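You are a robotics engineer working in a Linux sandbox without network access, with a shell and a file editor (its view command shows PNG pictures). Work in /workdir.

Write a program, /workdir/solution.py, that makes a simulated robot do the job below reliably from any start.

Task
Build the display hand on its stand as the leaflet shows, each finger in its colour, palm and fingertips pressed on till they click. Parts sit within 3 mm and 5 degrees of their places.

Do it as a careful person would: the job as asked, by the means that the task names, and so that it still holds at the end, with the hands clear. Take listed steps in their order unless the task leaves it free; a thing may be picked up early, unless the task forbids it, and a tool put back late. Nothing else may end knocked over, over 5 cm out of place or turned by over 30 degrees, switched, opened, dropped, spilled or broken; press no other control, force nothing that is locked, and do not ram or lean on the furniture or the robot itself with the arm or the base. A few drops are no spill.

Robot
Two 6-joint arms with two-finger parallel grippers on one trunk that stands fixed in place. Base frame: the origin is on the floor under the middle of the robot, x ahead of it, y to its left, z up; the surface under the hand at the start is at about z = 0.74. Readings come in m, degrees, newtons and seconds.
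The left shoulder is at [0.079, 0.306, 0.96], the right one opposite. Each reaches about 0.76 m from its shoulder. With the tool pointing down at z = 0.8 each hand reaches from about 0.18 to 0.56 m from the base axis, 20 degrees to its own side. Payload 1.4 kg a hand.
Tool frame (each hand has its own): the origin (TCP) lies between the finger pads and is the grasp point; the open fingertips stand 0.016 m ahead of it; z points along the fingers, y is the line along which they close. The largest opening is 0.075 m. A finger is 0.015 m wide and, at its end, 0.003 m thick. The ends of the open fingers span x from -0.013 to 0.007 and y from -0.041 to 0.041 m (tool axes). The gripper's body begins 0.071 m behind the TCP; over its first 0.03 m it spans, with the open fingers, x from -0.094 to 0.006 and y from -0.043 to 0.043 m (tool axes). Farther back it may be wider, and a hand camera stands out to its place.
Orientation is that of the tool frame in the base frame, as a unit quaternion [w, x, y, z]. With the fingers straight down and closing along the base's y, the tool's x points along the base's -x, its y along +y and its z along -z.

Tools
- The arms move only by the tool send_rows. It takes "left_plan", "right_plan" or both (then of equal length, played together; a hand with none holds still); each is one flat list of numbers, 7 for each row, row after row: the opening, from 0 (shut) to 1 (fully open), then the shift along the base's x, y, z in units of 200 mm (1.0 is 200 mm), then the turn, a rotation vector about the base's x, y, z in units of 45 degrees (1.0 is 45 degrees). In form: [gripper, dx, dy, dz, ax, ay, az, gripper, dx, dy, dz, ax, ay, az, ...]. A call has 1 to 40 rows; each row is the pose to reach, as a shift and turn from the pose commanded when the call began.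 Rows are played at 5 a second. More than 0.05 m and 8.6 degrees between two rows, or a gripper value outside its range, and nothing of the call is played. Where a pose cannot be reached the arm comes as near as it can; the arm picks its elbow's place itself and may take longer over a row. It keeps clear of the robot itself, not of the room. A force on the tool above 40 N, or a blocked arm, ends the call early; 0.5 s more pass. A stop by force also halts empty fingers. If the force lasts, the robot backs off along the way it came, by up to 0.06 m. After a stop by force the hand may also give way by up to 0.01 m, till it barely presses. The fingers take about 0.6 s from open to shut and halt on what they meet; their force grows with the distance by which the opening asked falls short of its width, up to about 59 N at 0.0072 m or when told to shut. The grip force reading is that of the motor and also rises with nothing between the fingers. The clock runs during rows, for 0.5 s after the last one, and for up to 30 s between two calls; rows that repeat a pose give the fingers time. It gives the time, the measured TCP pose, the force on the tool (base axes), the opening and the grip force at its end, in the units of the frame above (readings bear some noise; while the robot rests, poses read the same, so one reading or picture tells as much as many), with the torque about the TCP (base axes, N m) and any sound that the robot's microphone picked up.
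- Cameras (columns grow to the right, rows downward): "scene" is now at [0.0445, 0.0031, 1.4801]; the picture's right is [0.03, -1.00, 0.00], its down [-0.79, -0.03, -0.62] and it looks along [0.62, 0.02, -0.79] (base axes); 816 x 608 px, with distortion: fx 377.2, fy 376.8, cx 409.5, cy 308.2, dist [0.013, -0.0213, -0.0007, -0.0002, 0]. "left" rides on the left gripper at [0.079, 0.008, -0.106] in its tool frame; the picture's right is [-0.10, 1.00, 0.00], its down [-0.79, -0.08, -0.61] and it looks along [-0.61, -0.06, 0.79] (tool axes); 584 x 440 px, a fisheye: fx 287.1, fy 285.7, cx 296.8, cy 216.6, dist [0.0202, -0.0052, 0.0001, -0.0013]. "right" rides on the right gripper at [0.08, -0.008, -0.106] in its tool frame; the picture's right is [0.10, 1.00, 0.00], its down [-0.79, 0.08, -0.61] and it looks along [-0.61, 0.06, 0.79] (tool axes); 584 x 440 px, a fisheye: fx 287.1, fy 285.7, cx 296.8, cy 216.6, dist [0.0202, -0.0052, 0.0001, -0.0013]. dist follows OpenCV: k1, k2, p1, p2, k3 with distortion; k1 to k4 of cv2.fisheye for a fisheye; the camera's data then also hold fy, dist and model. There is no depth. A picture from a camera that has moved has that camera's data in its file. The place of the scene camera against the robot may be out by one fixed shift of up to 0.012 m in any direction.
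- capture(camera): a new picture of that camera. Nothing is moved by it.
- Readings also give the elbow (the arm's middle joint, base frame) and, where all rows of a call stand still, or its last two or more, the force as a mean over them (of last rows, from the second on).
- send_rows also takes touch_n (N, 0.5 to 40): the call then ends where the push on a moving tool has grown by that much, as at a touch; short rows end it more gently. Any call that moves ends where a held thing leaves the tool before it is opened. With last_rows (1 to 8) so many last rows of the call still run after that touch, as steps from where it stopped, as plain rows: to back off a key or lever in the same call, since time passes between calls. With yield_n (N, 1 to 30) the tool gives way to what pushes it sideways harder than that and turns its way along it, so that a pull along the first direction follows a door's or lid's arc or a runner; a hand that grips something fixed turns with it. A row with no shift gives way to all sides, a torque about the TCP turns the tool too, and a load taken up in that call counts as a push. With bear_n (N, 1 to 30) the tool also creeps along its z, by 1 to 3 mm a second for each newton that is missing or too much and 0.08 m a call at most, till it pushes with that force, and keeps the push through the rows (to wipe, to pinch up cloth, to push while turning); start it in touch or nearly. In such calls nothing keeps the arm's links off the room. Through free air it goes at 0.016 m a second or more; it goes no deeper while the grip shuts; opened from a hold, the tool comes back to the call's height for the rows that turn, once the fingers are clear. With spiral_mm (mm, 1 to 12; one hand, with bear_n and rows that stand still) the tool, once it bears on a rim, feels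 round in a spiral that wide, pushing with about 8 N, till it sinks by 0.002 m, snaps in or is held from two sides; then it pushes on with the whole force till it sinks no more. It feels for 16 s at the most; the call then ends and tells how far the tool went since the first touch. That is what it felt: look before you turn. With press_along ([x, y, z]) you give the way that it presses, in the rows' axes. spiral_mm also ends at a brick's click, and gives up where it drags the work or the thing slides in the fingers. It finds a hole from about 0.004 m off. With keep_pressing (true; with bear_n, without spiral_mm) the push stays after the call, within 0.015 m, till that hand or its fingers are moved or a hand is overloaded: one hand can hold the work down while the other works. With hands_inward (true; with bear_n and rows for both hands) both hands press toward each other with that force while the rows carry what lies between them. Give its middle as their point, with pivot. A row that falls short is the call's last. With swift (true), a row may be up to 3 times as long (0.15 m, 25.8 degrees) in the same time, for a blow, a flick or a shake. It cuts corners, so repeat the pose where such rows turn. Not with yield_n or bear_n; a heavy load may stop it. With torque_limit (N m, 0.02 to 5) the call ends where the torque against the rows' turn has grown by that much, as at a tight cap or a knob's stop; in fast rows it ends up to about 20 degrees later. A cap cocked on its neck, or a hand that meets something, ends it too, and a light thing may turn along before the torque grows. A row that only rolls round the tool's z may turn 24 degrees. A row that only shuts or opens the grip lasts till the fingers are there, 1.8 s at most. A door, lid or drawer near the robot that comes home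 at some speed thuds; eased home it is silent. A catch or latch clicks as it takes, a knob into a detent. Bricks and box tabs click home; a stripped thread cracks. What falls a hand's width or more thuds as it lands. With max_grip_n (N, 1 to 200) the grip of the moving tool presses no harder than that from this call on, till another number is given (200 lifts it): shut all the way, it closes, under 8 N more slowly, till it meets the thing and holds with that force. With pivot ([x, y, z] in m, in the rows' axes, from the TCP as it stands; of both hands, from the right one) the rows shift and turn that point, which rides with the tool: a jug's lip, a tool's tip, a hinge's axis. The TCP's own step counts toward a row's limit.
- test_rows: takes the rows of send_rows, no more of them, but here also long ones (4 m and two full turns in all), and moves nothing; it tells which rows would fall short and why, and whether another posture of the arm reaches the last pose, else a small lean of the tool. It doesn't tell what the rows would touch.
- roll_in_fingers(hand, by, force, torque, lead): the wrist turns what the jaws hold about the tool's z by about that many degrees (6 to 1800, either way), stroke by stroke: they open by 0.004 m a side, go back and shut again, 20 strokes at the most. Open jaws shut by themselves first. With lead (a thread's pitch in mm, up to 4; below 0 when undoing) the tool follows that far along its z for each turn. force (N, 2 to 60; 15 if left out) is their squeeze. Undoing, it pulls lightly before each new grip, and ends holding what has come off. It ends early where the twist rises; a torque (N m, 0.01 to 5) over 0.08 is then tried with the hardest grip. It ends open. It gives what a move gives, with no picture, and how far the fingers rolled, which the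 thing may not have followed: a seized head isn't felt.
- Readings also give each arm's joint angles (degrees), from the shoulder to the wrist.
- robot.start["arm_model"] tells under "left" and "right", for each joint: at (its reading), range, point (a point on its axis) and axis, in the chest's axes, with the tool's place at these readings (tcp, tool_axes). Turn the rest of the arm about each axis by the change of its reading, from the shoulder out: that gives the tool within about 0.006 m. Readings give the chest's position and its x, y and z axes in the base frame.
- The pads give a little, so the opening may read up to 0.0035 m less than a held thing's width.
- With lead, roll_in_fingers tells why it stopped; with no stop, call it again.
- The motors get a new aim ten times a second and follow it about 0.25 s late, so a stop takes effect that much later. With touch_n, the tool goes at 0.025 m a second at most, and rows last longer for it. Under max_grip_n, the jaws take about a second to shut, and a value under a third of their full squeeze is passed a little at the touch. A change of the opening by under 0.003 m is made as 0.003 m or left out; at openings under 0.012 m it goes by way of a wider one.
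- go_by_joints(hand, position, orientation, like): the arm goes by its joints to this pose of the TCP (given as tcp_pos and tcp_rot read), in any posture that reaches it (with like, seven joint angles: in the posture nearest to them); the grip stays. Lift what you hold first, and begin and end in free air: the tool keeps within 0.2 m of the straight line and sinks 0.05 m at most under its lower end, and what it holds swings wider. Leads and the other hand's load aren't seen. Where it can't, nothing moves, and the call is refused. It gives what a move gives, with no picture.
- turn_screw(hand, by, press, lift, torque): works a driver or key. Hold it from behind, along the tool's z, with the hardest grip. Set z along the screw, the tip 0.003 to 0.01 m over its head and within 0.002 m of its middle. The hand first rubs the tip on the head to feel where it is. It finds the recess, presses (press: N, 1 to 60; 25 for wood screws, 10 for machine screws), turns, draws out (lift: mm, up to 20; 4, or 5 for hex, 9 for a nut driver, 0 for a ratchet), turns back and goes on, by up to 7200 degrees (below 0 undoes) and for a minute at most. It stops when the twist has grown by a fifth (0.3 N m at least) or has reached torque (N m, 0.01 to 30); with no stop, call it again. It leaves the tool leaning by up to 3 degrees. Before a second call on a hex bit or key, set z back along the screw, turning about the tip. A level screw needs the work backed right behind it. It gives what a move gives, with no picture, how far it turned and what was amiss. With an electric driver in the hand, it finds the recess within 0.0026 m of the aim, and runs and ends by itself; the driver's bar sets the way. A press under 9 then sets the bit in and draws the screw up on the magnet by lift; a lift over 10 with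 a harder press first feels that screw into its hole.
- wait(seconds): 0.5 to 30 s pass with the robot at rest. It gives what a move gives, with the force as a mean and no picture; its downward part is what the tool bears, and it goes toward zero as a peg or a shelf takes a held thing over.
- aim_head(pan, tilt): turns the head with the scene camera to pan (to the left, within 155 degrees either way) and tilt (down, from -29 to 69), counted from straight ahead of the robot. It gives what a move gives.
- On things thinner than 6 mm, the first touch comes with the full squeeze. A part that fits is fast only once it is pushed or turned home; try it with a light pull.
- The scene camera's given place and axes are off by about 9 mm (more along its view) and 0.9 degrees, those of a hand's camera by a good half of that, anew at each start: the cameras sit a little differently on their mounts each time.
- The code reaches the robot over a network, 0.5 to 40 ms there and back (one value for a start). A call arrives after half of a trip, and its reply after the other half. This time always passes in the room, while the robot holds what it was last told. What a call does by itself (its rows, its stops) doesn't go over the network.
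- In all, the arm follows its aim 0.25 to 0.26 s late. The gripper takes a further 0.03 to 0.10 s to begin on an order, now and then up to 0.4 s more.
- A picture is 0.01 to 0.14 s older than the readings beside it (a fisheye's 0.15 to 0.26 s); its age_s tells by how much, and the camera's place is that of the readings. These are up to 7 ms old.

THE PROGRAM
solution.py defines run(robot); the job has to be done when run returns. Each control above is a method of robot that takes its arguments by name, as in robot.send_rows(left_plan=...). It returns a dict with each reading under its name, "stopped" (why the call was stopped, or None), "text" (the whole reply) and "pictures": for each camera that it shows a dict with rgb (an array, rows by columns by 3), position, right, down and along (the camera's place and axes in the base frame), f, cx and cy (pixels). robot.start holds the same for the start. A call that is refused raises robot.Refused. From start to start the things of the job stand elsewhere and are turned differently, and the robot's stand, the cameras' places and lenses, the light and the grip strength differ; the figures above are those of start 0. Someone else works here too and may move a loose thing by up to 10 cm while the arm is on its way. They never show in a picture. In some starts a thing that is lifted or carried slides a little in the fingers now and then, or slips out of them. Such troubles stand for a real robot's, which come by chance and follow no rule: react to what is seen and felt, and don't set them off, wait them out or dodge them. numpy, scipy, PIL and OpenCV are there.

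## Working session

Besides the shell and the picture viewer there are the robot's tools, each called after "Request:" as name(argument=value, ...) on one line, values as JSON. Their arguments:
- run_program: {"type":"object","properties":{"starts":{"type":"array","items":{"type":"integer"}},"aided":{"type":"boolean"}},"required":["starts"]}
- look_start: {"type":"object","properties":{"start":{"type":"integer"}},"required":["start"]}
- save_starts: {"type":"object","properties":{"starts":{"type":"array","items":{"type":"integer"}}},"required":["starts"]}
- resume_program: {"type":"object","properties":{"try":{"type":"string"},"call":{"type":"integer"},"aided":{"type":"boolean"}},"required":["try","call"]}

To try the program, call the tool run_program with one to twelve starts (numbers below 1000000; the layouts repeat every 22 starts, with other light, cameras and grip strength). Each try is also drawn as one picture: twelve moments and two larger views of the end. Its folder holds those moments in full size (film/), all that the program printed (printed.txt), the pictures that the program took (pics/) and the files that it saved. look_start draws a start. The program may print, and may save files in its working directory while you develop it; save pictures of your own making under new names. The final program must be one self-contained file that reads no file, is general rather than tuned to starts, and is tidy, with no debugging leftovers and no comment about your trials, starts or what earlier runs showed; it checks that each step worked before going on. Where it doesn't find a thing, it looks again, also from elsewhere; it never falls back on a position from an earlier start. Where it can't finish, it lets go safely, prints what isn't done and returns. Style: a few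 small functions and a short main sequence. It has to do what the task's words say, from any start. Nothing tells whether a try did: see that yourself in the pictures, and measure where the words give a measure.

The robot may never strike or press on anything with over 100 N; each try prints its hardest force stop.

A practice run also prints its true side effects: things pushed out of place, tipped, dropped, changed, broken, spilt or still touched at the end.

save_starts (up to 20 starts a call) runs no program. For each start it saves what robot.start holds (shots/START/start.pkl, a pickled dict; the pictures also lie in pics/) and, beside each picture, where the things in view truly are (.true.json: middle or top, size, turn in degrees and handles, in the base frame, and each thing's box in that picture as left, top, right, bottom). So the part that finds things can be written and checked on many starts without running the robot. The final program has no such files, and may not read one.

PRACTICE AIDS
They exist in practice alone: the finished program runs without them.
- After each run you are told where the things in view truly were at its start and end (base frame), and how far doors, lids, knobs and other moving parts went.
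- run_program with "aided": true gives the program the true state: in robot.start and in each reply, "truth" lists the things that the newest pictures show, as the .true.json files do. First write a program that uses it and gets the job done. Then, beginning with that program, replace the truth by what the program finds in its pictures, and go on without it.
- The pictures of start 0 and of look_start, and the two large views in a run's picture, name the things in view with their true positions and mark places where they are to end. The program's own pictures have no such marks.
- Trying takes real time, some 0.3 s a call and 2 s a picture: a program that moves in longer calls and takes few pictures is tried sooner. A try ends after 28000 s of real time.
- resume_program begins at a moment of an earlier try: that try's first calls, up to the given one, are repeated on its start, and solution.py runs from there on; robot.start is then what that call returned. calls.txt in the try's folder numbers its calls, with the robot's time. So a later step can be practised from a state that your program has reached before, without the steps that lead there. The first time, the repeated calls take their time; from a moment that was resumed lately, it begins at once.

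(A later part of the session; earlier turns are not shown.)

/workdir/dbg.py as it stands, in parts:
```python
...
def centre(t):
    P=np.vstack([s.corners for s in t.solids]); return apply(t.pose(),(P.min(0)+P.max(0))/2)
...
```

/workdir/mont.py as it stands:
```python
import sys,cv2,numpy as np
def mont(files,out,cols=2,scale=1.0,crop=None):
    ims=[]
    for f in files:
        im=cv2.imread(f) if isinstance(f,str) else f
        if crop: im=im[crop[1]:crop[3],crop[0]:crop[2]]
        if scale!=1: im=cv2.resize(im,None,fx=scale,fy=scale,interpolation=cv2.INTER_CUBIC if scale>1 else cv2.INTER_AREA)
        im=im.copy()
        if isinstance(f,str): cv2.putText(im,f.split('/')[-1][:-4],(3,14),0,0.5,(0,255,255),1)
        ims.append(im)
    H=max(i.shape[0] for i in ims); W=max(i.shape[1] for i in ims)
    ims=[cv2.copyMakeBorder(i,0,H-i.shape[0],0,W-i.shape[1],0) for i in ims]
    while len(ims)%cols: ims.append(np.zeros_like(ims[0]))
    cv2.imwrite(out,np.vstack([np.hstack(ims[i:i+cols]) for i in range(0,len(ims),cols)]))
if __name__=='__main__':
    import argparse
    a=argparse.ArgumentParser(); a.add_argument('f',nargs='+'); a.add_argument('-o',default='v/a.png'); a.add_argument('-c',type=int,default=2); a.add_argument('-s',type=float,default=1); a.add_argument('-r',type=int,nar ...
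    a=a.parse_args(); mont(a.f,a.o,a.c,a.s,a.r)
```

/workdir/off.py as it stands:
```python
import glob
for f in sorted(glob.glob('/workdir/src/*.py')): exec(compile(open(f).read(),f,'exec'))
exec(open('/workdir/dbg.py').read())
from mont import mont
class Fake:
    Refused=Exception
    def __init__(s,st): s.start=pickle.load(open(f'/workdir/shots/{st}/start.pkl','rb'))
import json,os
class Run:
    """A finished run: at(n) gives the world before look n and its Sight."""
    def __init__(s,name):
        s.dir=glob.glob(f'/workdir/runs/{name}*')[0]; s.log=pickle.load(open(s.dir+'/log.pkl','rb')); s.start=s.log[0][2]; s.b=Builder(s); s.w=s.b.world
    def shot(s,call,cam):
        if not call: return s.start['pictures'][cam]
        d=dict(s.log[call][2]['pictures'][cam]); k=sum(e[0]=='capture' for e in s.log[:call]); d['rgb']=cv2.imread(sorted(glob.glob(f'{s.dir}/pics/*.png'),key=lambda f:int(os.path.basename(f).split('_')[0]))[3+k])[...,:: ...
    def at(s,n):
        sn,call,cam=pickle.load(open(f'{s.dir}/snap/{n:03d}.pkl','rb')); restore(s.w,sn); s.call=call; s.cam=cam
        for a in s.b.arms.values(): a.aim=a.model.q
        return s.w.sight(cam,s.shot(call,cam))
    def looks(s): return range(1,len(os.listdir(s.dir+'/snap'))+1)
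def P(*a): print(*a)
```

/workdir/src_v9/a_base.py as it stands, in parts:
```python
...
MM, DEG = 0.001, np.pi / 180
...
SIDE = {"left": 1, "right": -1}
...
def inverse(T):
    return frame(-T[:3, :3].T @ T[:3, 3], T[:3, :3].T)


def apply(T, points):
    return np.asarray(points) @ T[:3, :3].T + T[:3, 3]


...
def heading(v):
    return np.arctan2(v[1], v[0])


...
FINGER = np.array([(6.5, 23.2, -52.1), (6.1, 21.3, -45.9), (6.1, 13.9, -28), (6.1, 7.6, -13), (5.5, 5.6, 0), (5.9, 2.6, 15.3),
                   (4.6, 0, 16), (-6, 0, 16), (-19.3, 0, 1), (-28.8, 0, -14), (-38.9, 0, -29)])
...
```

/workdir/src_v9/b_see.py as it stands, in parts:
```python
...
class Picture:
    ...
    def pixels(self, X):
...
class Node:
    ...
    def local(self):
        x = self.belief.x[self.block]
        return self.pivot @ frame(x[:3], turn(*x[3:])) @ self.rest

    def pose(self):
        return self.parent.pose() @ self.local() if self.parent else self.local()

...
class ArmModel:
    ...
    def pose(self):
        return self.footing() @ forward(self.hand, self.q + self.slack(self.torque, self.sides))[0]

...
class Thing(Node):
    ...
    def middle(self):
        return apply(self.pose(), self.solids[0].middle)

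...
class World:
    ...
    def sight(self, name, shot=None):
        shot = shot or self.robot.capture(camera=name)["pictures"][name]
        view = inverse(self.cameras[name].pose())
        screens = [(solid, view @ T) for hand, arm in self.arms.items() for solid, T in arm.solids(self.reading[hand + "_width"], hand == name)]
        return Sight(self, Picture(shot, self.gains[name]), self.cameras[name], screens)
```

```bash
cd /workdir && cp final_v9.py solution.py; sed -n 1,110p runs/049_start144/out.txt | cut -c1-200
```

```text
  look 1 call 3 s 18 min 0.77 d 0.0 0.00
  look 2 call 5 l 10 min 0.91 d 15.4 3.50
  look 3 call 7 l 10 min 0.68 d 8.4 0.85
  look 4 call 9 l 4 min 0.92 d 2.9 0.35
  look 5 call 11 l 8 min 0.83 d 0.8 0.21
  look 6 call 14 r 6 min 0.85 d 14.4 1.56
  look 7 call 16 r 9 min 0.72 d 12.1 0.82
  look 8 call 18 r 2 min 0.66 d 10.5 1.65
  look 9 call 20 r 4 min 0.73 d 5.8 1.28
MOVE cuff l30 seat 0 cost 0.5 0.1 h 7 from [0.41 0.21] call 20
  look 10 call 23 l 8 min 0.67 d 0.8 0.23
  look 11 call 25 l 8 min 0.62 d 0.7 0.10 lost ['palm']
   nudge [2.79 1.75 0.88] rot 0.5
  look 12 call 30 l 8 min 0.66 d 0.2 0.07 held 0.82 d[ 0.07 -0.05 -0.35] [ 0.22  0.29 -0.21] lost ['palm']
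  took width 0.0511
  look 13 call 32 l 6 min 0.67 d 1.9 0.18 held 0.77 d[-0.04  0.03  0.04] [-0.09 -0.17  0.1 ] lost ['palm', 'long purple segment']
  look 14 call 34 l 5 min 0.65 d 0.1 0.09 held 0.76 d[ 0.07  0.02 -0.14] [-0.01  0.14  0.15] lost ['palm', 'long purple segment']
   nudge [5.04 1.67 0.58] rot 0.4
  look 15 call 37 l 5 min 0.72 d 0.3 0.05 held 0.79 d[ 0.09  0.01 -0.12] [-0.    0.08  0.08] lost ['palm', 'long purple segment']
   nudge [0.58] rot 0.3
   dip [-1.26  0.69 -6.04]
  in (0, 0) [-1.14 -0.66  6.78] [-1.4, 0.5, 0.1]
  look 16 call 43 l 5 min 0.64 d 0.6 0.06 lost ['palm', 'long purple segment']
  SEATED cuff [-0.34  0.11 -0.02] call 43
   true cuff [526.  83. 766.] yaw 73.0 tilt 0 z [754. 778.] | est-true [ -5.41 -11.33  -0.04] tilt 0.1
  look 17 call 48 r 5 min 0.58 d 10.1 0.94 lost ['palm', 'short yellow segment', 'long purple segment']
  look 18 call 50 r 5 min 0.64 d 5.5 0.36 lost ['palm', 'short yellow segment', 'long purple segment']
  look 19 call 54 l 8 min 0.67 d 0.7 0.09 lost ['palm', 'short yellow segment']
  UNSEEN ['cuff'] z [13.96] fit [0]
 OVERVIEW ['cuff', 'palm', 'short yellow segment']
  look 20 call 56 s 17 min 0.76 d 0.0 0.00 lost ['cuff']
MOVE wrist ring l-10 seat 0 cost 0.2 0.5 h 0 from [0.32 0.27] call 56
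  look 21 call 58 l 11 min 0.47 d 0.6 0.17
  look 22 call 60 l 8 min 0.60 d 1.5 0.24
   nudge [1.9  1.72 1.87 1.96 0.8 ] rot 0.7
  look 23 call 67 l 11 min 0.70 d 1.0 0.19 held 0.96 d[-0.62  0.06 -0.43] [-0.21 -0.29 -0.34]
  took width 0.0363
  look 24 call 70 l 7 min 0.74 d 0.8 0.15 held 0.92 d[ 0.03 -0.   -0.04] [ 0.06  0.1  -0.1 ]
  look 25 call 72 l 7 min 0.71 d 0.5 0.07 held 0.85 d[-0.16 -0.01  0.03] [ 0.01 -0.94 -0.12]
   nudge [2.14 0.02] rot 1.0
  look 26 call 74 l 7 min 0.84 d 0.1 0.03 held 0.85 d[-0.03  0.    0.  ] [-0.04 -0.07 -0.05]
   nudge [0.11] rot 1.1
   dip [ 0.25 -0.05 -3.63]
   wiggle [  1.56  -1.36 -13.47]
  in (0, 0) [ 0.1  -0.47  0.14] [1.1, 0.5, 0.6]
  look 27 call 81 l 8 min 0.67 d 0.4 0.11
  SEATED wrist ring [ 0.13  0.38 -0.42] call 81
   true wrist ring [527.  83. 785.] yaw 113.0 tilt 0 z [778. 792.] | est-true [ -6.44 -10.47  -0.32] tilt 0.1
  look 28 call 86 r 4 min 0.26 d 2.5 0.81
  look 29 call 88 r 7 min 0.46 d 5.5 1.00
  look 30 call 90 r 8 min 0.64 d 3.4 0.67
  UNSEEN ['wrist ring'] z [37.71] fit [0]
 OVERVIEW ['wrist ring']
  look 31 call 93 s 17 min 0.51 d 0.0 0.00 lost ['wrist ring']
MOVE palm l40 seat 0 cost 0.3 0.2 h 0 from [ 0.47 -0.07] call 93
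  look 32 call 96 l 6 min 0.67 d 1.2 0.25
  look 33 call 98 l 6 min 0.67 d 0.4 0.07
   nudge [1.65 1.09] rot 0.8
  look 34 call 102 l 5 min 0.89 d 0.4 0.07 held 0.00 d[0. 0. 0.] [0. 0. 0.]
  took width 0.0048
  look 35 call 104 l 4 min 0.81 d 1.1 0.20 held 0.81 d[ 0.63  0.14 -0.8 ] [0.18 0.14 0.15]
  look 36 call 106 l 4 min 0.84 d 1.1 0.17 held 0.84 d[ 0.11 -0.01 -0.13] [0.05 0.14 0.  ]
  look 37 call 107 s 12 min 0.70 d 0.0 0.00 held 0.70 d[-0.15 -0.04  0.2 ] [-0.03 -0.12 -0.05]
   nudge [4.6  0.71] rot 0.6
  look 38 call 109 l 4 min 0.84 d 0.4 0.10 held 0.84 d[ 0.09  0.06 -0.09] [-0.01  0.04  0.01]
  look 39 call 110 s 12 min 0.63 d 0.0 0.00 held 0.63 d[-0.14 -0.02  0.14] [-0.03 -0.1  -0.05]
   nudge [1.12 0.51] rot 0.4
  look 40 call 112 l 4 min 0.82 d 0.3 0.05 held 0.82 d[ 0.16  0.02 -0.16] [0.07 0.14 0.09]
  look 41 call 113 s 12 min 0.65 d 0.0 0.00 held 0.65 d[-0.16 -0.05  0.21] [-0.03 -0.12 -0.06]
   nudge [0.21] rot 0.5
   dip [-0.54  0.4  -5.18]
  ! 119 None ['heard: snap']
   click True pushes 9:2.0,22:1.3,28:0.2
  in (0, 0) [-0.41 -0.48  0.16] [-3.7, 1.0, 0.3]
  look 42 call 122 l 4 min 0.83 d 0.6 0.09
  SEATED palm [0.04 0.01 0.55] call 122
   true palm [514.  83. 862.] yaw -2.0 tilt 0 z [793. 931.] | est-true [ -5.91 -10.17  -0.32] tilt 0.4
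  look 43 call 126 r 5 min 0.46 d 4.3 0.48
  look 44 call 128 r 7 min 0.56 d 3.1 0.36
  seen [] z [52.15] fit [0.61]
MOVE long orange segment l30 seat -62 cost 0.1 0.2 h 14 from [0.42 0.38] call 128
  look 45 call 131 l 4 min 0.78 d 0.4 0.11
  look 46 call 133 l 5 min 0.79 d 0.4 0.05
   nudge [1.45] rot 0.3
  look 47 call 136 l 4 min 0.72 d 1.1 0.18 held 0.72 d[-0.65 -0.    0.16] [ 0.05 -0.8  -0.08]
  took width 0.0192
  look 48 call 138 l 10 min 0.76 d 0.7 0.10 held 0.90 d[ 0.17 -0.02 -0.1 ] [-0.07  0.67  0.1 ]
  look 49 call 140 l 10 min 0.76 d 0.3 0.06 held 0.84 d[-0.13  0.    0.18] [-0.07  0.04  0.04]
   nudge [3.02 0.5 ] rot 0.6
  look 50 call 142 l 10 min 0.78 d 0.1 0.03 held 0.87 d[-0.11 -0.01  0.1 ] [-0.   -0.1  -0.06]
   nudge [0.55] rot 0.7
   dip [ 0.05  0.08 -2.11]
   wiggle [-0.85 -0.12 -6.14]
  in (0, 0) [ 0.14 -0.11 14.66] [1.0, 0.5, 0.8]
  look 51 call 149 l 10 min 0.79 d 0.2 0.07
  SEATED long orange segment [0.34 0.43 1.01] call 149
   true long orange segment [466.  85. 846.] yaw 0.0 tilt 0 z [829. 863.] | est-true [ -7.27 -10.46  -0.5 ] tilt 0.2
MOVE long red segment l40 seat -36 cost 0.1 0.2 h 0 from [ 0.39 -0.23] call 149
  look 52 call 151 l 6 min 0.90 d 2.1 0.23
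  look 53 call 153 l 5 min 0.76 d 0.9 0.08
   nudge [1.47] rot 0.3
  look 54 call 156 l 6 min 0.80 d 0.6 0.06 held 0.80 d[ 0.11  0.11 -0.33] [-0.13  0.65  0.18]
  took width 0.0196
  look 55 call 158 l 7 min 0.65 d 0.2 0.07 held 0.65 d[-0.23 -0.03  0.22] [ 0.11 -0.58 -0.08]
  look 56 call 160 l 7 min 0.52 d 0.4 0.05 held 0.52 d[ 0.09 -0.07  0.2 ] [ 0.11 -0.33 -0.07]
   nudge [1.6  0.13] rot 0.8
  look 57 call 162 l 7 min 0.54 d 0.2 0.05 held 0.54 d[-0.29 -0.06  0.15] [ 0.2  -0.75 -0.15]
   nudge [0.06] rot 1.4
   dip [ 0.43 -0.34 -4.05]
  in (0, 0) [ 0.16 -0.72  0.96] [-0.2, 0.4, 2.7]
```

```bash
cd /workdir && python3 mont.py runs/049_start144/see/00{6,7,8,9}.jpg runs/049_start144/see/01{7,8}.jpg -c 2 -s 0.9 -o v/a.png
```

```text
(no output)
```

View /workdir/v/a.png

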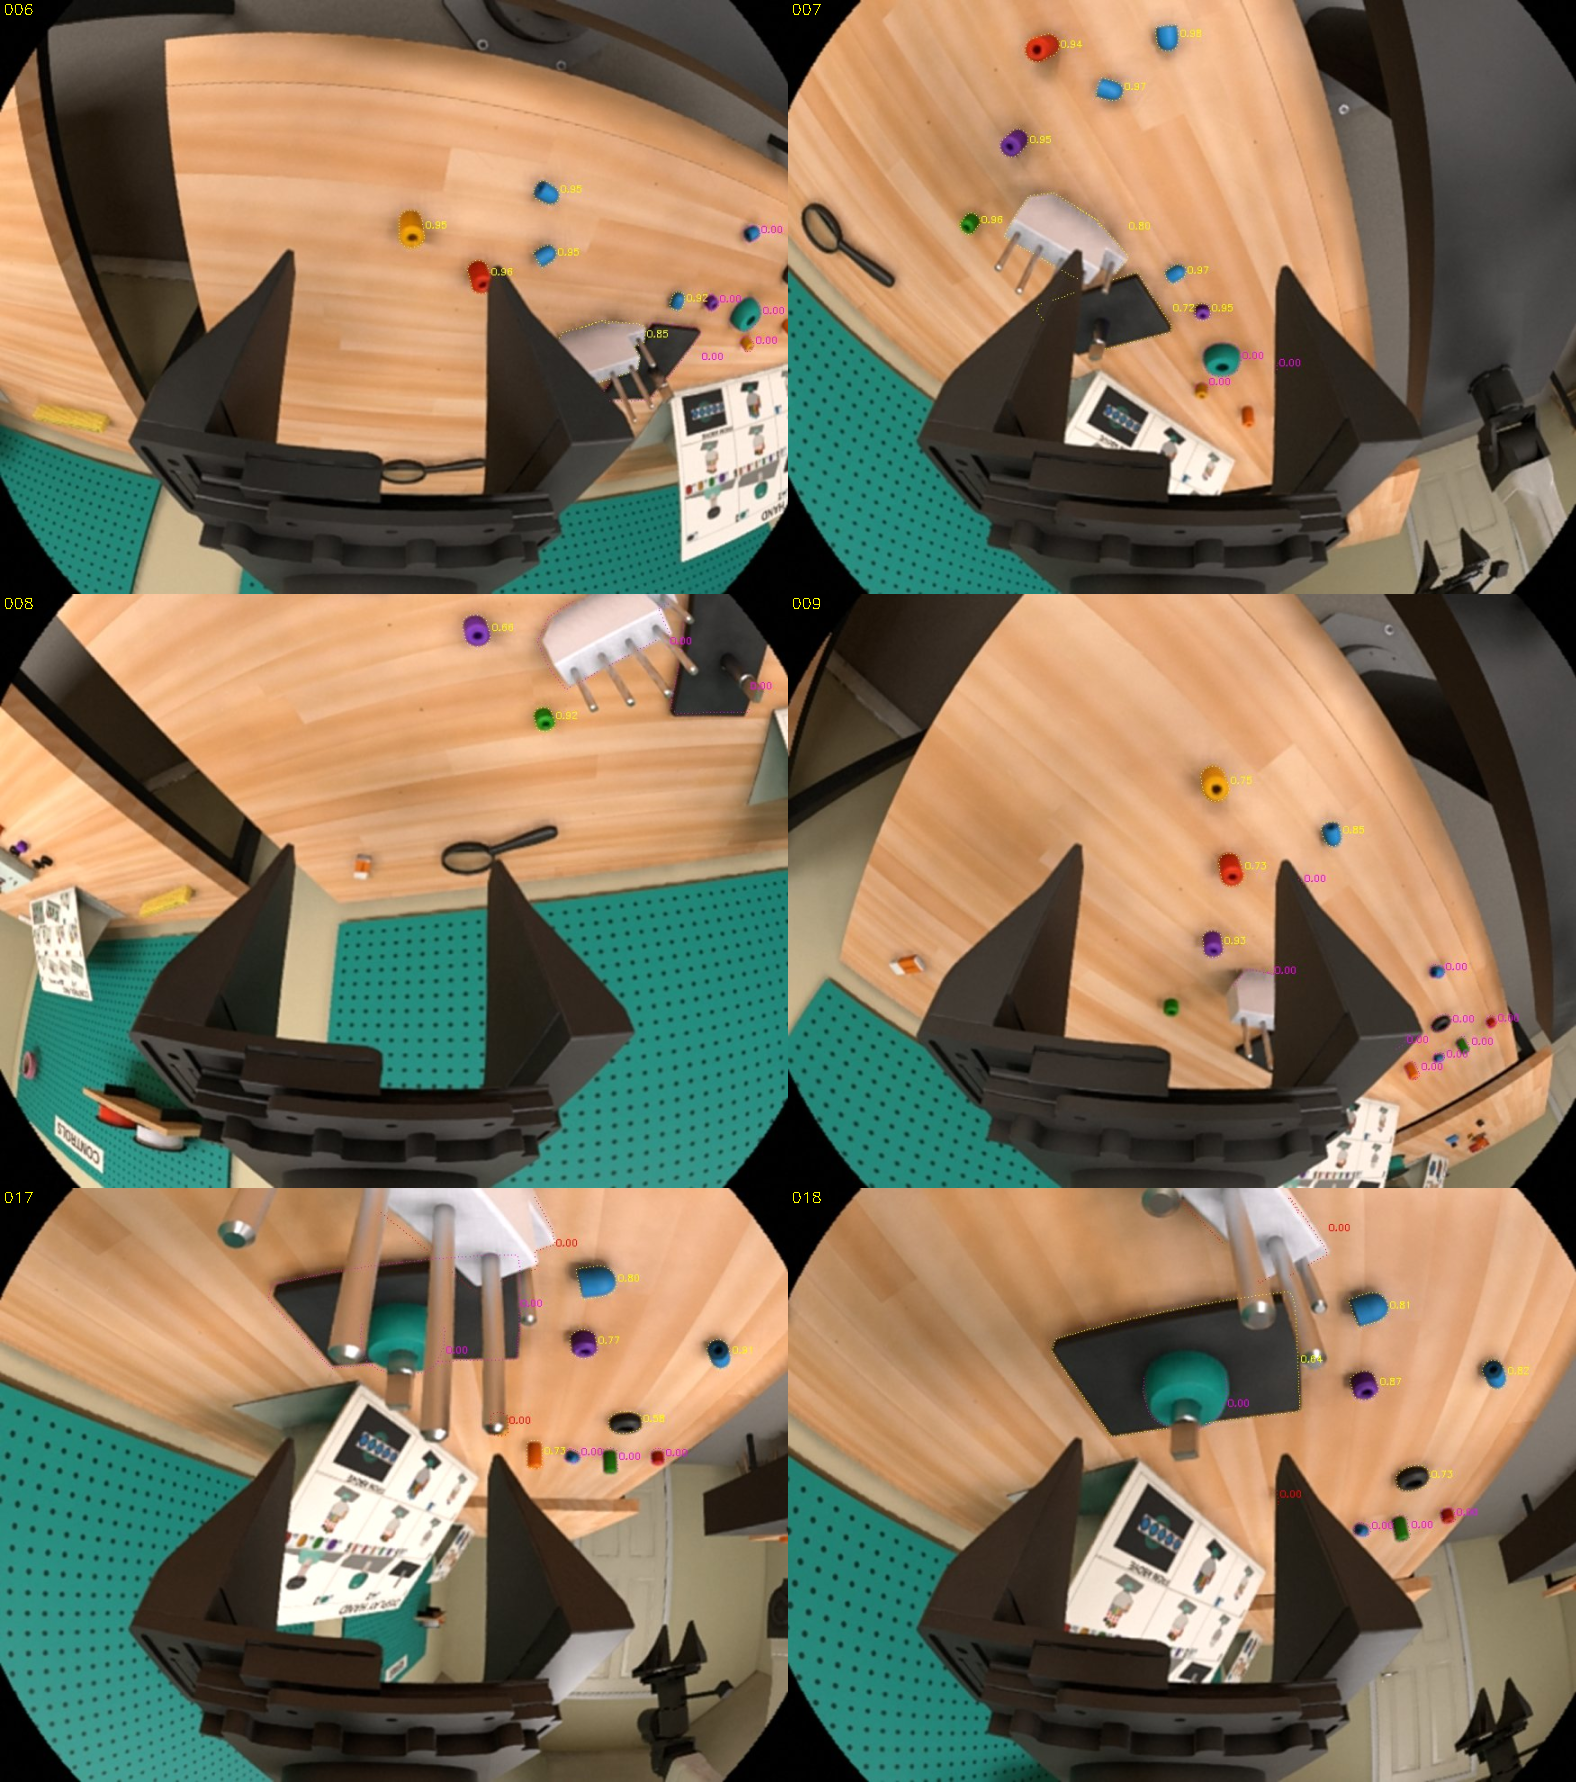

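```bash
cd /workdir && export OMP_NUM_THREADS=1; cat dbg.py | head -60; cat > t95.py <<'E'
from off import *
r=Run('049_start144')
truth=r.start['truth']
for n in list(range(2,22))+[31,45,60]:
    s=r.at(n); T=r.w.things
    def y(t): return heading(t.pose()[:3,0])/DEG
    print(n,r.cam[0],'palm',centre(T['palm'])*1e3,'%.1f'%y(T['palm']),'stand',T['stand'].middle()*1e3,'%.1f'%y(T['stand']),'R',r.w.belief.x[r.w.arms['right'].errors][:6]/DEG,r.w.belief.x[r.w.arms['right'].base]/[MM,MM,MM,DEG,DEG],'cam',r.w.belief.x[r.w.cameras['right'].block]/([MM]*3+[DEG]*3))
E
python3 t95.py
```

```text
import pickle,time,sys
np.set_printoptions(precision=2,suppress=True,linewidth=200)
def draw(s,scale=1.5):
    im=cv2.resize(np.clip(s.picture.rgb[...,::-1]*255,0,255).astype(np.uint8),None,fx=scale,fy=scale,interpolation=cv2.INTER_CUBIC)
    so=s.solids_in_view()
    for t in s.things:
        if not t.known: continue
        X,uv,n,sh=s.contour(t,s.relative(t)[0],so)
        c=(0,0,255) if t.lost else (0,255,255) if t in s.fits else (255,0,255)
        for u in uv: cv2.circle(im,tuple(map(int,np.round((u+.5)*scale-.5))),0,c,-1)
        if len(uv): cv2.putText(im,'%.2f'%s.fits.get(t,0),(int(uv[:,0].max()*scale)+2,int(uv[:,1].mean()*scale)),0,.35,c,1)
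    return im
HCOL={.034:'long orange segment',.031:'long red segment',.018:'short red segment',.036:'long yellow segment',.022:'short yellow segment',.032:'long green segment',.019:'short green segment',.025:'long purple segment',.015:'short purple segment'}
def true_map(truth,w):
    out={}
    for t in truth:
        n=t['name']; c=np.array(t['centre'])
        if 'segment' in n: n=HCOL.get(t['size'][2])
        if n=='hand stand': n='stand'
        if n=='fingertip':
            c2=[x for x in w.things.values() if x.colour=='blue' and x.known]
            n=min(c2,key=lambda x:np.linalg.norm(x.middle()-c)).name if c2 else None
        if n in w.things: out[n]=t
    return out
def centre(t):
    P=np.vstack([s.corners for s in t.solids]); return apply(t.pose(),(P.min(0)+P.max(0))/2)
def compare(truth,w):
    m={n:t for n,t in true_map(truth,w).items() if w.things[n].known}
    A=np.array([centre(w.things[n]) for n in m]); B=np.array([t['centre'] for t in m.values()])
    ok=np.linalg.norm(A-B-np.median(A-B,0),axis=1)<.025
    a,b=A[ok,:2]-A[ok,:2].mean(0),B[ok,:2]-B[ok,:2].mean(0); th=np.arctan2((a[:,0]*b[:,1]-a[:,1]*b[:,0]).sum(),(a*b).sum())
    G=frame(np.r_[B[ok,:2].mean(0),0],turn(z=th))@frame(np.r_[-A[ok,:2].mean(0),0]); e=(apply(G,A)-B)/MM; out={}
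    for (n,t),x in zip(m.items(),e):
        T=G@w.things[n].pose(); y=None
        if n in('stand','palm'): y=wrap(heading(T[:3,0])-t['yaw']*DEG,np.pi if n=='stand' else 2*np.pi)/DEG
        if 'tip' in n: y=wrap(heading(T[:3,2])-t['yaw']*DEG)/DEG if abs(T[2,2])<.5 else 999
        out[n]=(x,y)
    return out,G
def zoom(s,t,scale=4,T=None,pad=14):
    X,uv,n,sh=s.contour(t,s.relative(t)[0] if T is None else T,s.solids_in_view()); o=s.picture.edges(t.colour,uv,n,2)
    a=np.maximum(uv.min(0)-pad,0).astype(int); b=(uv.max(0)+pad).astype(int)
    im=cv2.resize(np.clip(s.picture.rgb[a[1]:b[1],a[0]:b[0],::-1]**.7*255,0,255).astype(np.uint8),None,fx=scale,fy=scale,interpolation=cv2.INTER_CUBIC)
    P=lambda u:tuple(map(int,np.round((u-a+.5)*scale-.5)))
    for u,m,e in zip(uv,n,o):
        if np.isnan(e): cv2.circle(im,P(u),1,(0,0,255),-1)
        else: cv2.line(im,P(u),P(u+m*e*5),(0,255,0)); cv2.circle(im,P(u),0,(255,255,255),-1)
    return im
def snap(w):
    pn=lambda p:None if p is None else p.name if isinstance(p,Thing) else p.hand
    node=lambda n:{k:(pn(v) if k=='parent' else v) for k,v in vars(n).items() if k not in('belief','solids','skin','failures')}
    return dict(x=w.belief.x.copy(),P=w.belief.P.copy(),things={k:node(t) for k,t in w.things.items()},cams={k:node(t) for k,t in w.cameras.items()},arms={h:{k:v for k,v in vars(a).items() if k!='belief'} for h,a in w.arms.items()},
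        rest={k:(v if k!='reading' else {a:b for a,b in v.items() if a!='pictures'}) for k,v in vars(w).items() if k not in('robot','belief','things','cameras','arms')})
def restore(w,s):
    for k,v in s["things"].items():
        v.pop("weight",0)
        if "judged_from" in v: v["may_have_toppled"]=v.pop("judged_from")>0
    w.belief.x,w.belief.P=s['x'].copy(),s['P'].copy(); vars(w).update(s['rest'])
    for h in w.arms: vars(w.arms[h]).update(s['arms'][h])
    for D,S in((w.things,s['things']),(w.cameras,s['cams'])):
        for k,n in D.items(): vars(n).update(S[k]); n.parent=w.things.get(n.parent) or w.arms.get(n.parent)
2 l palm [465.17 -66.27 809.  ] -63.0 stand [518.26  69.86 747.  ] -2.0 R [0. 0. 0. 0. 0. 0.] [0. 0. 0. 0. 0.] cam [ 13.41  -5.01 -15.54  -0.78  -0.17   0.23]
3 l palm [466.29 -65.69 809.  ] -63.2 stand [519.68  70.49 747.  ] -2.1 R [0. 0. 0. 0. 0. 0.] [0. 0. 0. 0. 0.] cam [ 13.41  -5.01 -15.54  -0.78  -0.17   0.23]
4 l palm [465.31 -64.91 809.  ] -63.7 stand [519.41  70.76 747.  ] -2.2 R [0. 0. 0. 0. 0. 0.] [0. 0. 0. 0. 0.] cam [ 13.41  -5.01 -15.54  -0.78  -0.17   0.23]
5 l palm [465.36 -64.92 809.  ] -63.7 stand [519.39  70.85 747.  ] -2.1 R [0. 0. 0. 0. 0. 0.] [0. 0. 0. 0. 0.] cam [ 13.41  -5.01 -15.54  -0.78  -0.17   0.23]
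6 r palm [465.54 -64.86 809.  ] -63.7 stand [519.54  70.88 747.  ] -2.1 R [0. 0. 0. 0. 0. 0.] [0. 0. 0. 0. 0.] cam [ 13.41  -5.01 -15.54  -0.78  -0.17   0.23]
7 r palm [465.04 -64.17 809.02] -63.7 stand [519.29  71.29 747.  ] -2.2 R [ 0.28  0.65  0.36 -0.92  0.19 -1.22] [ 1.24 -5.15 -7.62  0.1   0.18] cam [ 13.41  -5.06 -15.51  -0.79  -0.18   0.21]
8 r palm [465.92 -63.14 809.03] -63.8 stand [520.26  72.04 747.  ] -2.2 R [ 2.49  2.79 -0.81 -1.09  0.99  0.95] [ -5.68 -10.77  -6.94   0.69  -0.7 ] cam [ 13.32  -4.93 -15.62  -0.76  -0.13   0.24]
9 r palm [466.43 -63.19 809.04] -63.7 stand [520.51  72.15 747.  ] -2.1 R [ 1.6   2.94 -1.28 -0.56  1.1   0.64] [-6.23 -9.76 -8.16  0.29 -0.54] cam [ 13.4   -5.15 -15.32  -0.81  -0.22   0.18]
10 l palm [467.43 -63.35 809.06] -63.5 stand [520.92  72.3  747.  ] -1.9 R [ 1.33  2.74 -2.17  0.81  1.19 -0.07] [ -7.1   -6.45 -11.83  -0.05  -0.53] cam [ 13.81  -5.7  -14.39  -0.96  -0.55   0.04]
11 l palm [467.27 -63.72 809.06] -63.7 stand [521.    71.48 747.02] -2.1 R [ 1.11  2.75 -2.19  0.83  1.14 -0.13] [ -7.83  -5.39 -11.77  -0.12  -0.51] cam [ 13.8   -5.68 -14.4   -0.96  -0.55   0.04]
12 l palm [467.37 -63.62 809.06] -63.6 stand [520.92  71.47 747.  ] -2.1 R [ 1.1   2.77 -2.2   0.83  1.12 -0.15] [ -7.66  -5.3  -11.7   -0.15  -0.5 ] cam [ 13.8   -5.68 -14.4   -0.96  -0.54   0.05]
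13 l palm [467.4  -63.62 809.06] -63.6 stand [520.87  71.45 747.  ] -2.1 R [ 1.11  2.78 -2.21  0.83  1.12 -0.16] [ -7.65  -5.36 -11.66  -0.16  -0.5 ] cam [ 13.8   -5.67 -14.41  -0.96  -0.54   0.05]
14 l palm [467.37 -63.58 809.06] -63.6 stand [520.86  71.48 747.  ] -2.0 R [ 1.08  2.77 -2.2   0.83  1.12 -0.15] [ -7.79  -5.11 -11.85  -0.14  -0.52] cam [ 13.8   -5.68 -14.4   -0.96  -0.55   0.05]
15 l palm [467.44 -63.65 809.06] -63.7 stand [520.94  71.51 746.99] -2.0 R [ 1.07  2.79 -2.2   0.82  1.12 -0.15] [ -7.92  -5.24 -11.8   -0.14  -0.53] cam [ 13.8   -5.67 -14.41  -0.95  -0.54   0.05]
16 l palm [467.46 -63.68 809.06] -63.7 stand [520.98  71.5  746.98] -2.0 R [ 1.07  2.81 -2.2   0.81  1.11 -0.16] [ -8.01  -5.33 -11.71  -0.13  -0.53] cam [ 13.79  -5.67 -14.41  -0.95  -0.54   0.05]
17 r palm [467.46 -63.67 809.06] -63.7 stand [520.94  71.55 746.98] -2.0 R [ 1.07  2.81 -2.2   0.8   1.11 -0.16] [ -8.05  -5.39 -11.65  -0.13  -0.53] cam [ 13.79  -5.67 -14.42  -0.95  -0.54   0.05]
18 r palm [467.7  -63.4  809.05] -63.6 stand [521.07  71.46 746.98] -1.9 R [ 1.1   4.28 -3.92  2.93  1.28 -0.14] [ -8.6   -3.73 -19.44  -0.25  -0.77] cam [ 13.33  -6.12 -14.39  -1.06  -0.34  -0.07]
19 l palm [467.29 -63.12 809.05] -63.5 stand [521.74  72.77 746.97] -1.9 R [ 1.05  2.93 -1.67  0.96  1.17 -0.42] [ -5.72  -2.71 -11.41  -0.32  -0.43] cam [ 13.1   -5.82 -14.49  -0.98  -0.23  -0.01]
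20 s palm [467.43 -63.18 809.05] -63.5 stand [521.56  71.85 747.03] -1.8 R [ 1.06  2.85 -1.63  0.96  1.17 -0.41] [ -5.33  -2.93 -11.27  -0.33  -0.4 ] cam [ 13.1   -5.84 -14.49  -0.98  -0.23  -0.02]
21 l palm [467.55 -63.67 809.  ] -63.3 stand [521.53  72.03 747.03] -1.8 R [ 1.09  2.74 -1.57  0.95  1.2  -0.4 ] [ -5.03  -3.04 -11.52  -0.29  -0.4 ] cam [ 13.07  -5.86 -14.49  -0.98  -0.22  -0.02]
31 s palm [471.36 -70.51 809.12] -63.3 stand [519.96  73.18 747.08] -1.4 R [ 0.95  2.51 -1.2   1.09  0.99 -0.88] [-4.46 -2.73 -9.01 -0.4  -0.13] cam [ 12.6   -5.55 -14.18  -0.89  -0.11  -0.04]
45 l palm [507.22  73.03 861.19] -1.1 stand [520.3   72.89 747.08] -1.7 R [ 0.87  2.02 -1.18  1.62  0.75 -0.92] [ -4.23  -2.64 -11.86  -0.58  -0.04] cam [ 12.03  -5.48 -14.12  -0.86   0.09  -0.09]
60 l palm [507.89  72.77 861.66] -1.5 stand [520.62  72.54 747.06] -1.8 R [ 0.82  2.04 -1.04  1.55  0.72 -0.96] [ -4.47  -2.54 -11.38  -0.57   0.01] cam [ 11.92  -5.38 -14.19  -0.83   0.14  -0.08]
```

```bash
cd /workdir && export OMP_NUM_THREADS=1; sed -n 60,194p src/a_base.py; cat > t96.py <<'E'
from off import *
def mount_pic(w,hand,shot,width):
    s=w.sight(hand,shot); view=inverse(s.camera.local())
    at = np.arange(0.1, len(FINGER) - 1, 0.125); steps = np.diff(FINGER, axis=0)[at.astype(int)]
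    points = (FINGER[at.astype(int)] + steps * (at % 1)[:, None]) * MM + (0, width / 2, 0); points=np.vstack([points, points * (1, -1, 1)])
    im=cv2.resize(np.clip(s.picture.rgb[...,::-1]**.6*255,0,255).astype(np.uint8),None,fx=2,fy=2)
    for u in s.picture.pixels(apply(view,points)): cv2.circle(im,tuple(map(int,(u+.5)*2-.5)),1,(0,255,0),-1)
    return im
if __name__=='__main__':
    r=Run('049_start144')
    cv2.imwrite('v/a.png',np.hstack([mount_pic(r.w,h,r.start['pictures'][h],r.start[h+'_width'])[200:,100:-100] for h in SIDE]))
E
python3 t96.py
```

```text
    return np.arctan2(v[1], v[0])


def wrap(angle, period=2 * np.pi):
    return (angle + period / 2) % period - period / 2


# ---------------------------------------------------------------- arm kinematics

UPPER_ARM, FOREARM, WRIST = 0.264, np.array([-0.06, 0, 0.245]), 0.0739
WRIST_TO_TCP = np.array([0.044, 0, 0.1663])
LOWEST, HIGHEST = np.radians([-140, -88, 14, -88, -88, -118]), np.radians([140, 118, 175, 88, 88, 118])


def shoulder(hand):
    return np.array([0.06, 0.3 * SIDE[hand], 0.96])


def tool_axes(yaw, lean):
    """Fingers down and closing level, leaning toward the direction yaw."""
    return turn(z=yaw) @ turn(y=np.pi - lean)


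def forward(hand, q):
    """The tool's frame, and a point and an axis for each joint."""
    R = turn(z=q[0])
    points, across = [shoulder(hand), shoulder(hand) + 0.02 * R[:, 0]], R[:, 1]
    for angle, link in zip(q[1:4], (UPPER_ARM * UP, FOREARM, WRIST * UP)):
        R = R @ turn(y=angle)
        points.append(points[-1] + R @ link)
    swing, R = R[:, 0], R @ turn(x=q[4]) @ turn(z=q[5])
    return (frame(points[-1] + R @ WRIST_TO_TCP, R), np.array(points + points[-1:]),
            np.array([UP, across, across, across, swing, R[:, 2]]))


def joints_for(hand, T):
    """The joint angles that give a tool frame; None beyond the arm's length."""
    w = apply(T, -WRIST_TO_TCP) - shoulder(hand)
    M = turn(z=-heading(w)) @ T[:3, :3]
    pitch = np.arctan2(M[0, 2], M[2, 2]) % (2 * np.pi)
    r, z = np.hypot(w[0], w[1]) - 0.02 - WRIST * np.sin(pitch), w[2] - WRIST * np.cos(pitch)
    fore = np.linalg.norm(FOREARM)
    cosine = (r * r + z * z - UPPER_ARM ** 2 - fore ** 2) / (2 * UPPER_ARM * fore)
    if abs(cosine) > 1:
        return None
    bend = np.arccos(cosine)
    lift = np.arctan2(r, z) - np.arctan2(fore * np.sin(bend), UPPER_ARM + fore * cosine)
    elbow = bend + np.arctan2(-FOREARM[0], FOREARM[2])
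    return np.array([heading(w), lift, elbow, pitch - lift - elbow, -np.arcsin(M[1, 2]), np.arctan2(M[1, 0], M[1, 1])])


def gravity_torque(hand, q):
    T, points, axes = forward(hand, q)
    masses = np.array([0, 1.47, 0.98, 0.47, 0.40, 0.85])
    centres = np.vstack([(points[:-1] + points[1:]) / 2, apply(T, [-0.03, 0, -0.097])])
    moments = np.cumsum((masses[:, None] * centres)[::-1], 0)[::-1] - np.cumsum(masses[::-1])[::-1, None] * points
    return (np.cross(moments, -9.81 * UP) * axes).sum(1)


# ---------------------------------------------------------------- shapes

class Solid:
    """A convex piece, given by its corners in mm. The outline of a shiny one isn't measured."""

    def __init__(self, corners, shiny=False):
        self.corners, self.shiny = np.asarray(corners, float) * MM, shiny
        self.planes = np.unique(ConvexHull(self.corners).equations.round(6), axis=0)
        self.middle = (self.corners.min(0) + self.corners.max(0)) / 2
        self.reach = np.linalg.norm(self.corners - self.middle, axis=1).max()

    def distances(self, points):
        return points @ self.planes[:, :3].T + self.planes[:, 3]

    def skin(self, step=4 * MM):
        """Points spread over the surface."""
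        axes = [np.linspace(a, b, int((b - a) / step) + 2) for a, b in zip(self.corners.min(0), self.corners.max(0))]
        grid = np.stack(np.meshgrid(*axes), -1).reshape(-1, 3)
        d = self.distances(grid)
        return (grid - self.planes[d.argmax(1), :3] * d.max(1)[:, None])[abs(d.max(1)) < step / 2]

    def entered_at(self, origin, rays):
        """How far along each ray the solid begins; infinite for a miss."""
        rate = rays @ self.planes[:, :3].T + 1e-12
        t = -self.distances(origin) / rate
        near, far = np.where(rate < 0, t, 0).max(1), np.where(rate > 0, t, np.inf).min(1)
        return np.where(near < far, near, np.inf)


def lathe(profile, x=0, sides=32, shiny=False):
    angles = np.arange(sides) * 2 * np.pi / sides
    return Solid([(x + r * np.cos(a), r * np.sin(a), z) for r, z in profile for a in angles], shiny)


def bead(diameter, height, chamfer):
    r = diameter / 2
    return lathe([(r - chamfer, 0), (r, chamfer), (r, height - chamfer), (r - chamfer, height)])


def slab(outline, thickness, shiny=False):
    return Solid([(x, y, z) for x, z in outline for y in (-thickness / 2, thickness / 2)], shiny)


def box(xs, ys, zs, shiny=False):
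    return Solid(list(itertools.product(xs, ys, zs)), shiny)


# finger colour: (pin's x on the palm, height of its foot, lengths of its segments), in mm
DIGITS = {"orange": (-62, 35, (34,)), "red": (-36, 69, (31, 18)), "yellow": (-12, 69, (36, 22)),
          "green": (12, 69, (32, 19)), "purple": (36, 69, (25, 15))}
PIN_RADIUS, PIN_STUB = 3, 11
PLATE, CUFF_HEIGHT, RING_HEIGHT, TENON_TOP = 14, 24, 14, 74
PLATE_CORNERS = [(sx * (75 - i), sy * (50 - j), z) for sx in (1, -1) for sy in (1, -1)
                 for z, i, j in ((0, 2, 2), (2, 2, 0), (2, 0, 2), (12, 2, 0), (12, 0, 2), (PLATE, 2, 2))]
STAND_SHAPE = [Solid(PLATE_CORNERS), lathe([(9, PLATE), (9, 52)], sides=12, shiny=True),
               box((-7.5, 7.5), (-4, 4), (52, TENON_TOP), shiny=True)]
CUFF_SHAPE = [lathe([(26.8, 0), (27.05, 2.4), (27.05, 10.5), (25, 17.8), (22.9, 23.3), (21, CUFF_HEIGHT)])]
RING_SHAPE = [bead(38.05, RING_HEIGHT, 2.9)]
TIP_SHAPE = [lathe([(8.45, 0), (8.87, 0.45), (8.87, 12.3), (8, 16), (6.05, 19), (3.05, 21)])]
PALM_WEIGHT = 1.1
PALM_SHAPE = [slab([(-27.3, 0), (27.3, 0), (46.7, 26.7), (46.7, 69), (-46.7, 69), (-46.7, 26.7)], 24.3),
              slab([(-27.3, 0), (0, 0), (0, 34.9), (-71.7, 34.9), (-71.7, 25.7)], 24.3)]
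PALM_SHAPE += [lathe([(PIN_RADIUS, foot), (PIN_RADIUS, foot + sum(lengths) + PIN_STUB)], x, 8, shiny=True)
               for x, foot, lengths in DIGITS.values()]

# One finger's outline as its camera sees it: (x, distance from the pad's face, z) in the tool's axes, in mm.
FINGER = np.array([(6.5, 23.2, -52.1), (6.1, 21.3, -45.9), (6.1, 13.9, -28), (6.1, 7.6, -13), (5.5, 5.6, 0), (5.9, 2.6, 15.3),
                   (4.6, 0, 16), (-6, 0, 16), (-19.3, 0, 1), (-28.8, 0, -14), (-38.9, 0, -29)])
FINGER_PIECES = [[(x, y, z) for z, back, thick in levels for x in (6, back) for y in (0, thick)]
                 for levels in ([(16, -6, 2.8), (1, -19.3, 5.5), (-13, -28.3, 7.6)], [(-13, -28.3, 7.6), (-45, -55, 21.3)],
                                [(-45, -55, 21.3), (-71, -94, 24)])]
FINGER_SOLIDS = {side: [Solid(np.multiply(piece, (1, side, 1))) for piece in FINGER_PIECES] for side in (1, -1)}
GRIPPER_SOLIDS = [box((-96, 8), (-52, 52), (-112, -55)), box((68, 104), (-24, 24), (-135, -97)),
                  box((0, 80), (-18, 18), (-135, -105)), lathe([(36, -205), (36, -110)], -44, 8)]
LINK_SOLIDS = [lathe([(radius, -50), (radius, length + 50)], sides=8, shiny=True) for radius, length in ((65, 264), (75, 252), (55, 74))]
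OPEN = 0.075
```

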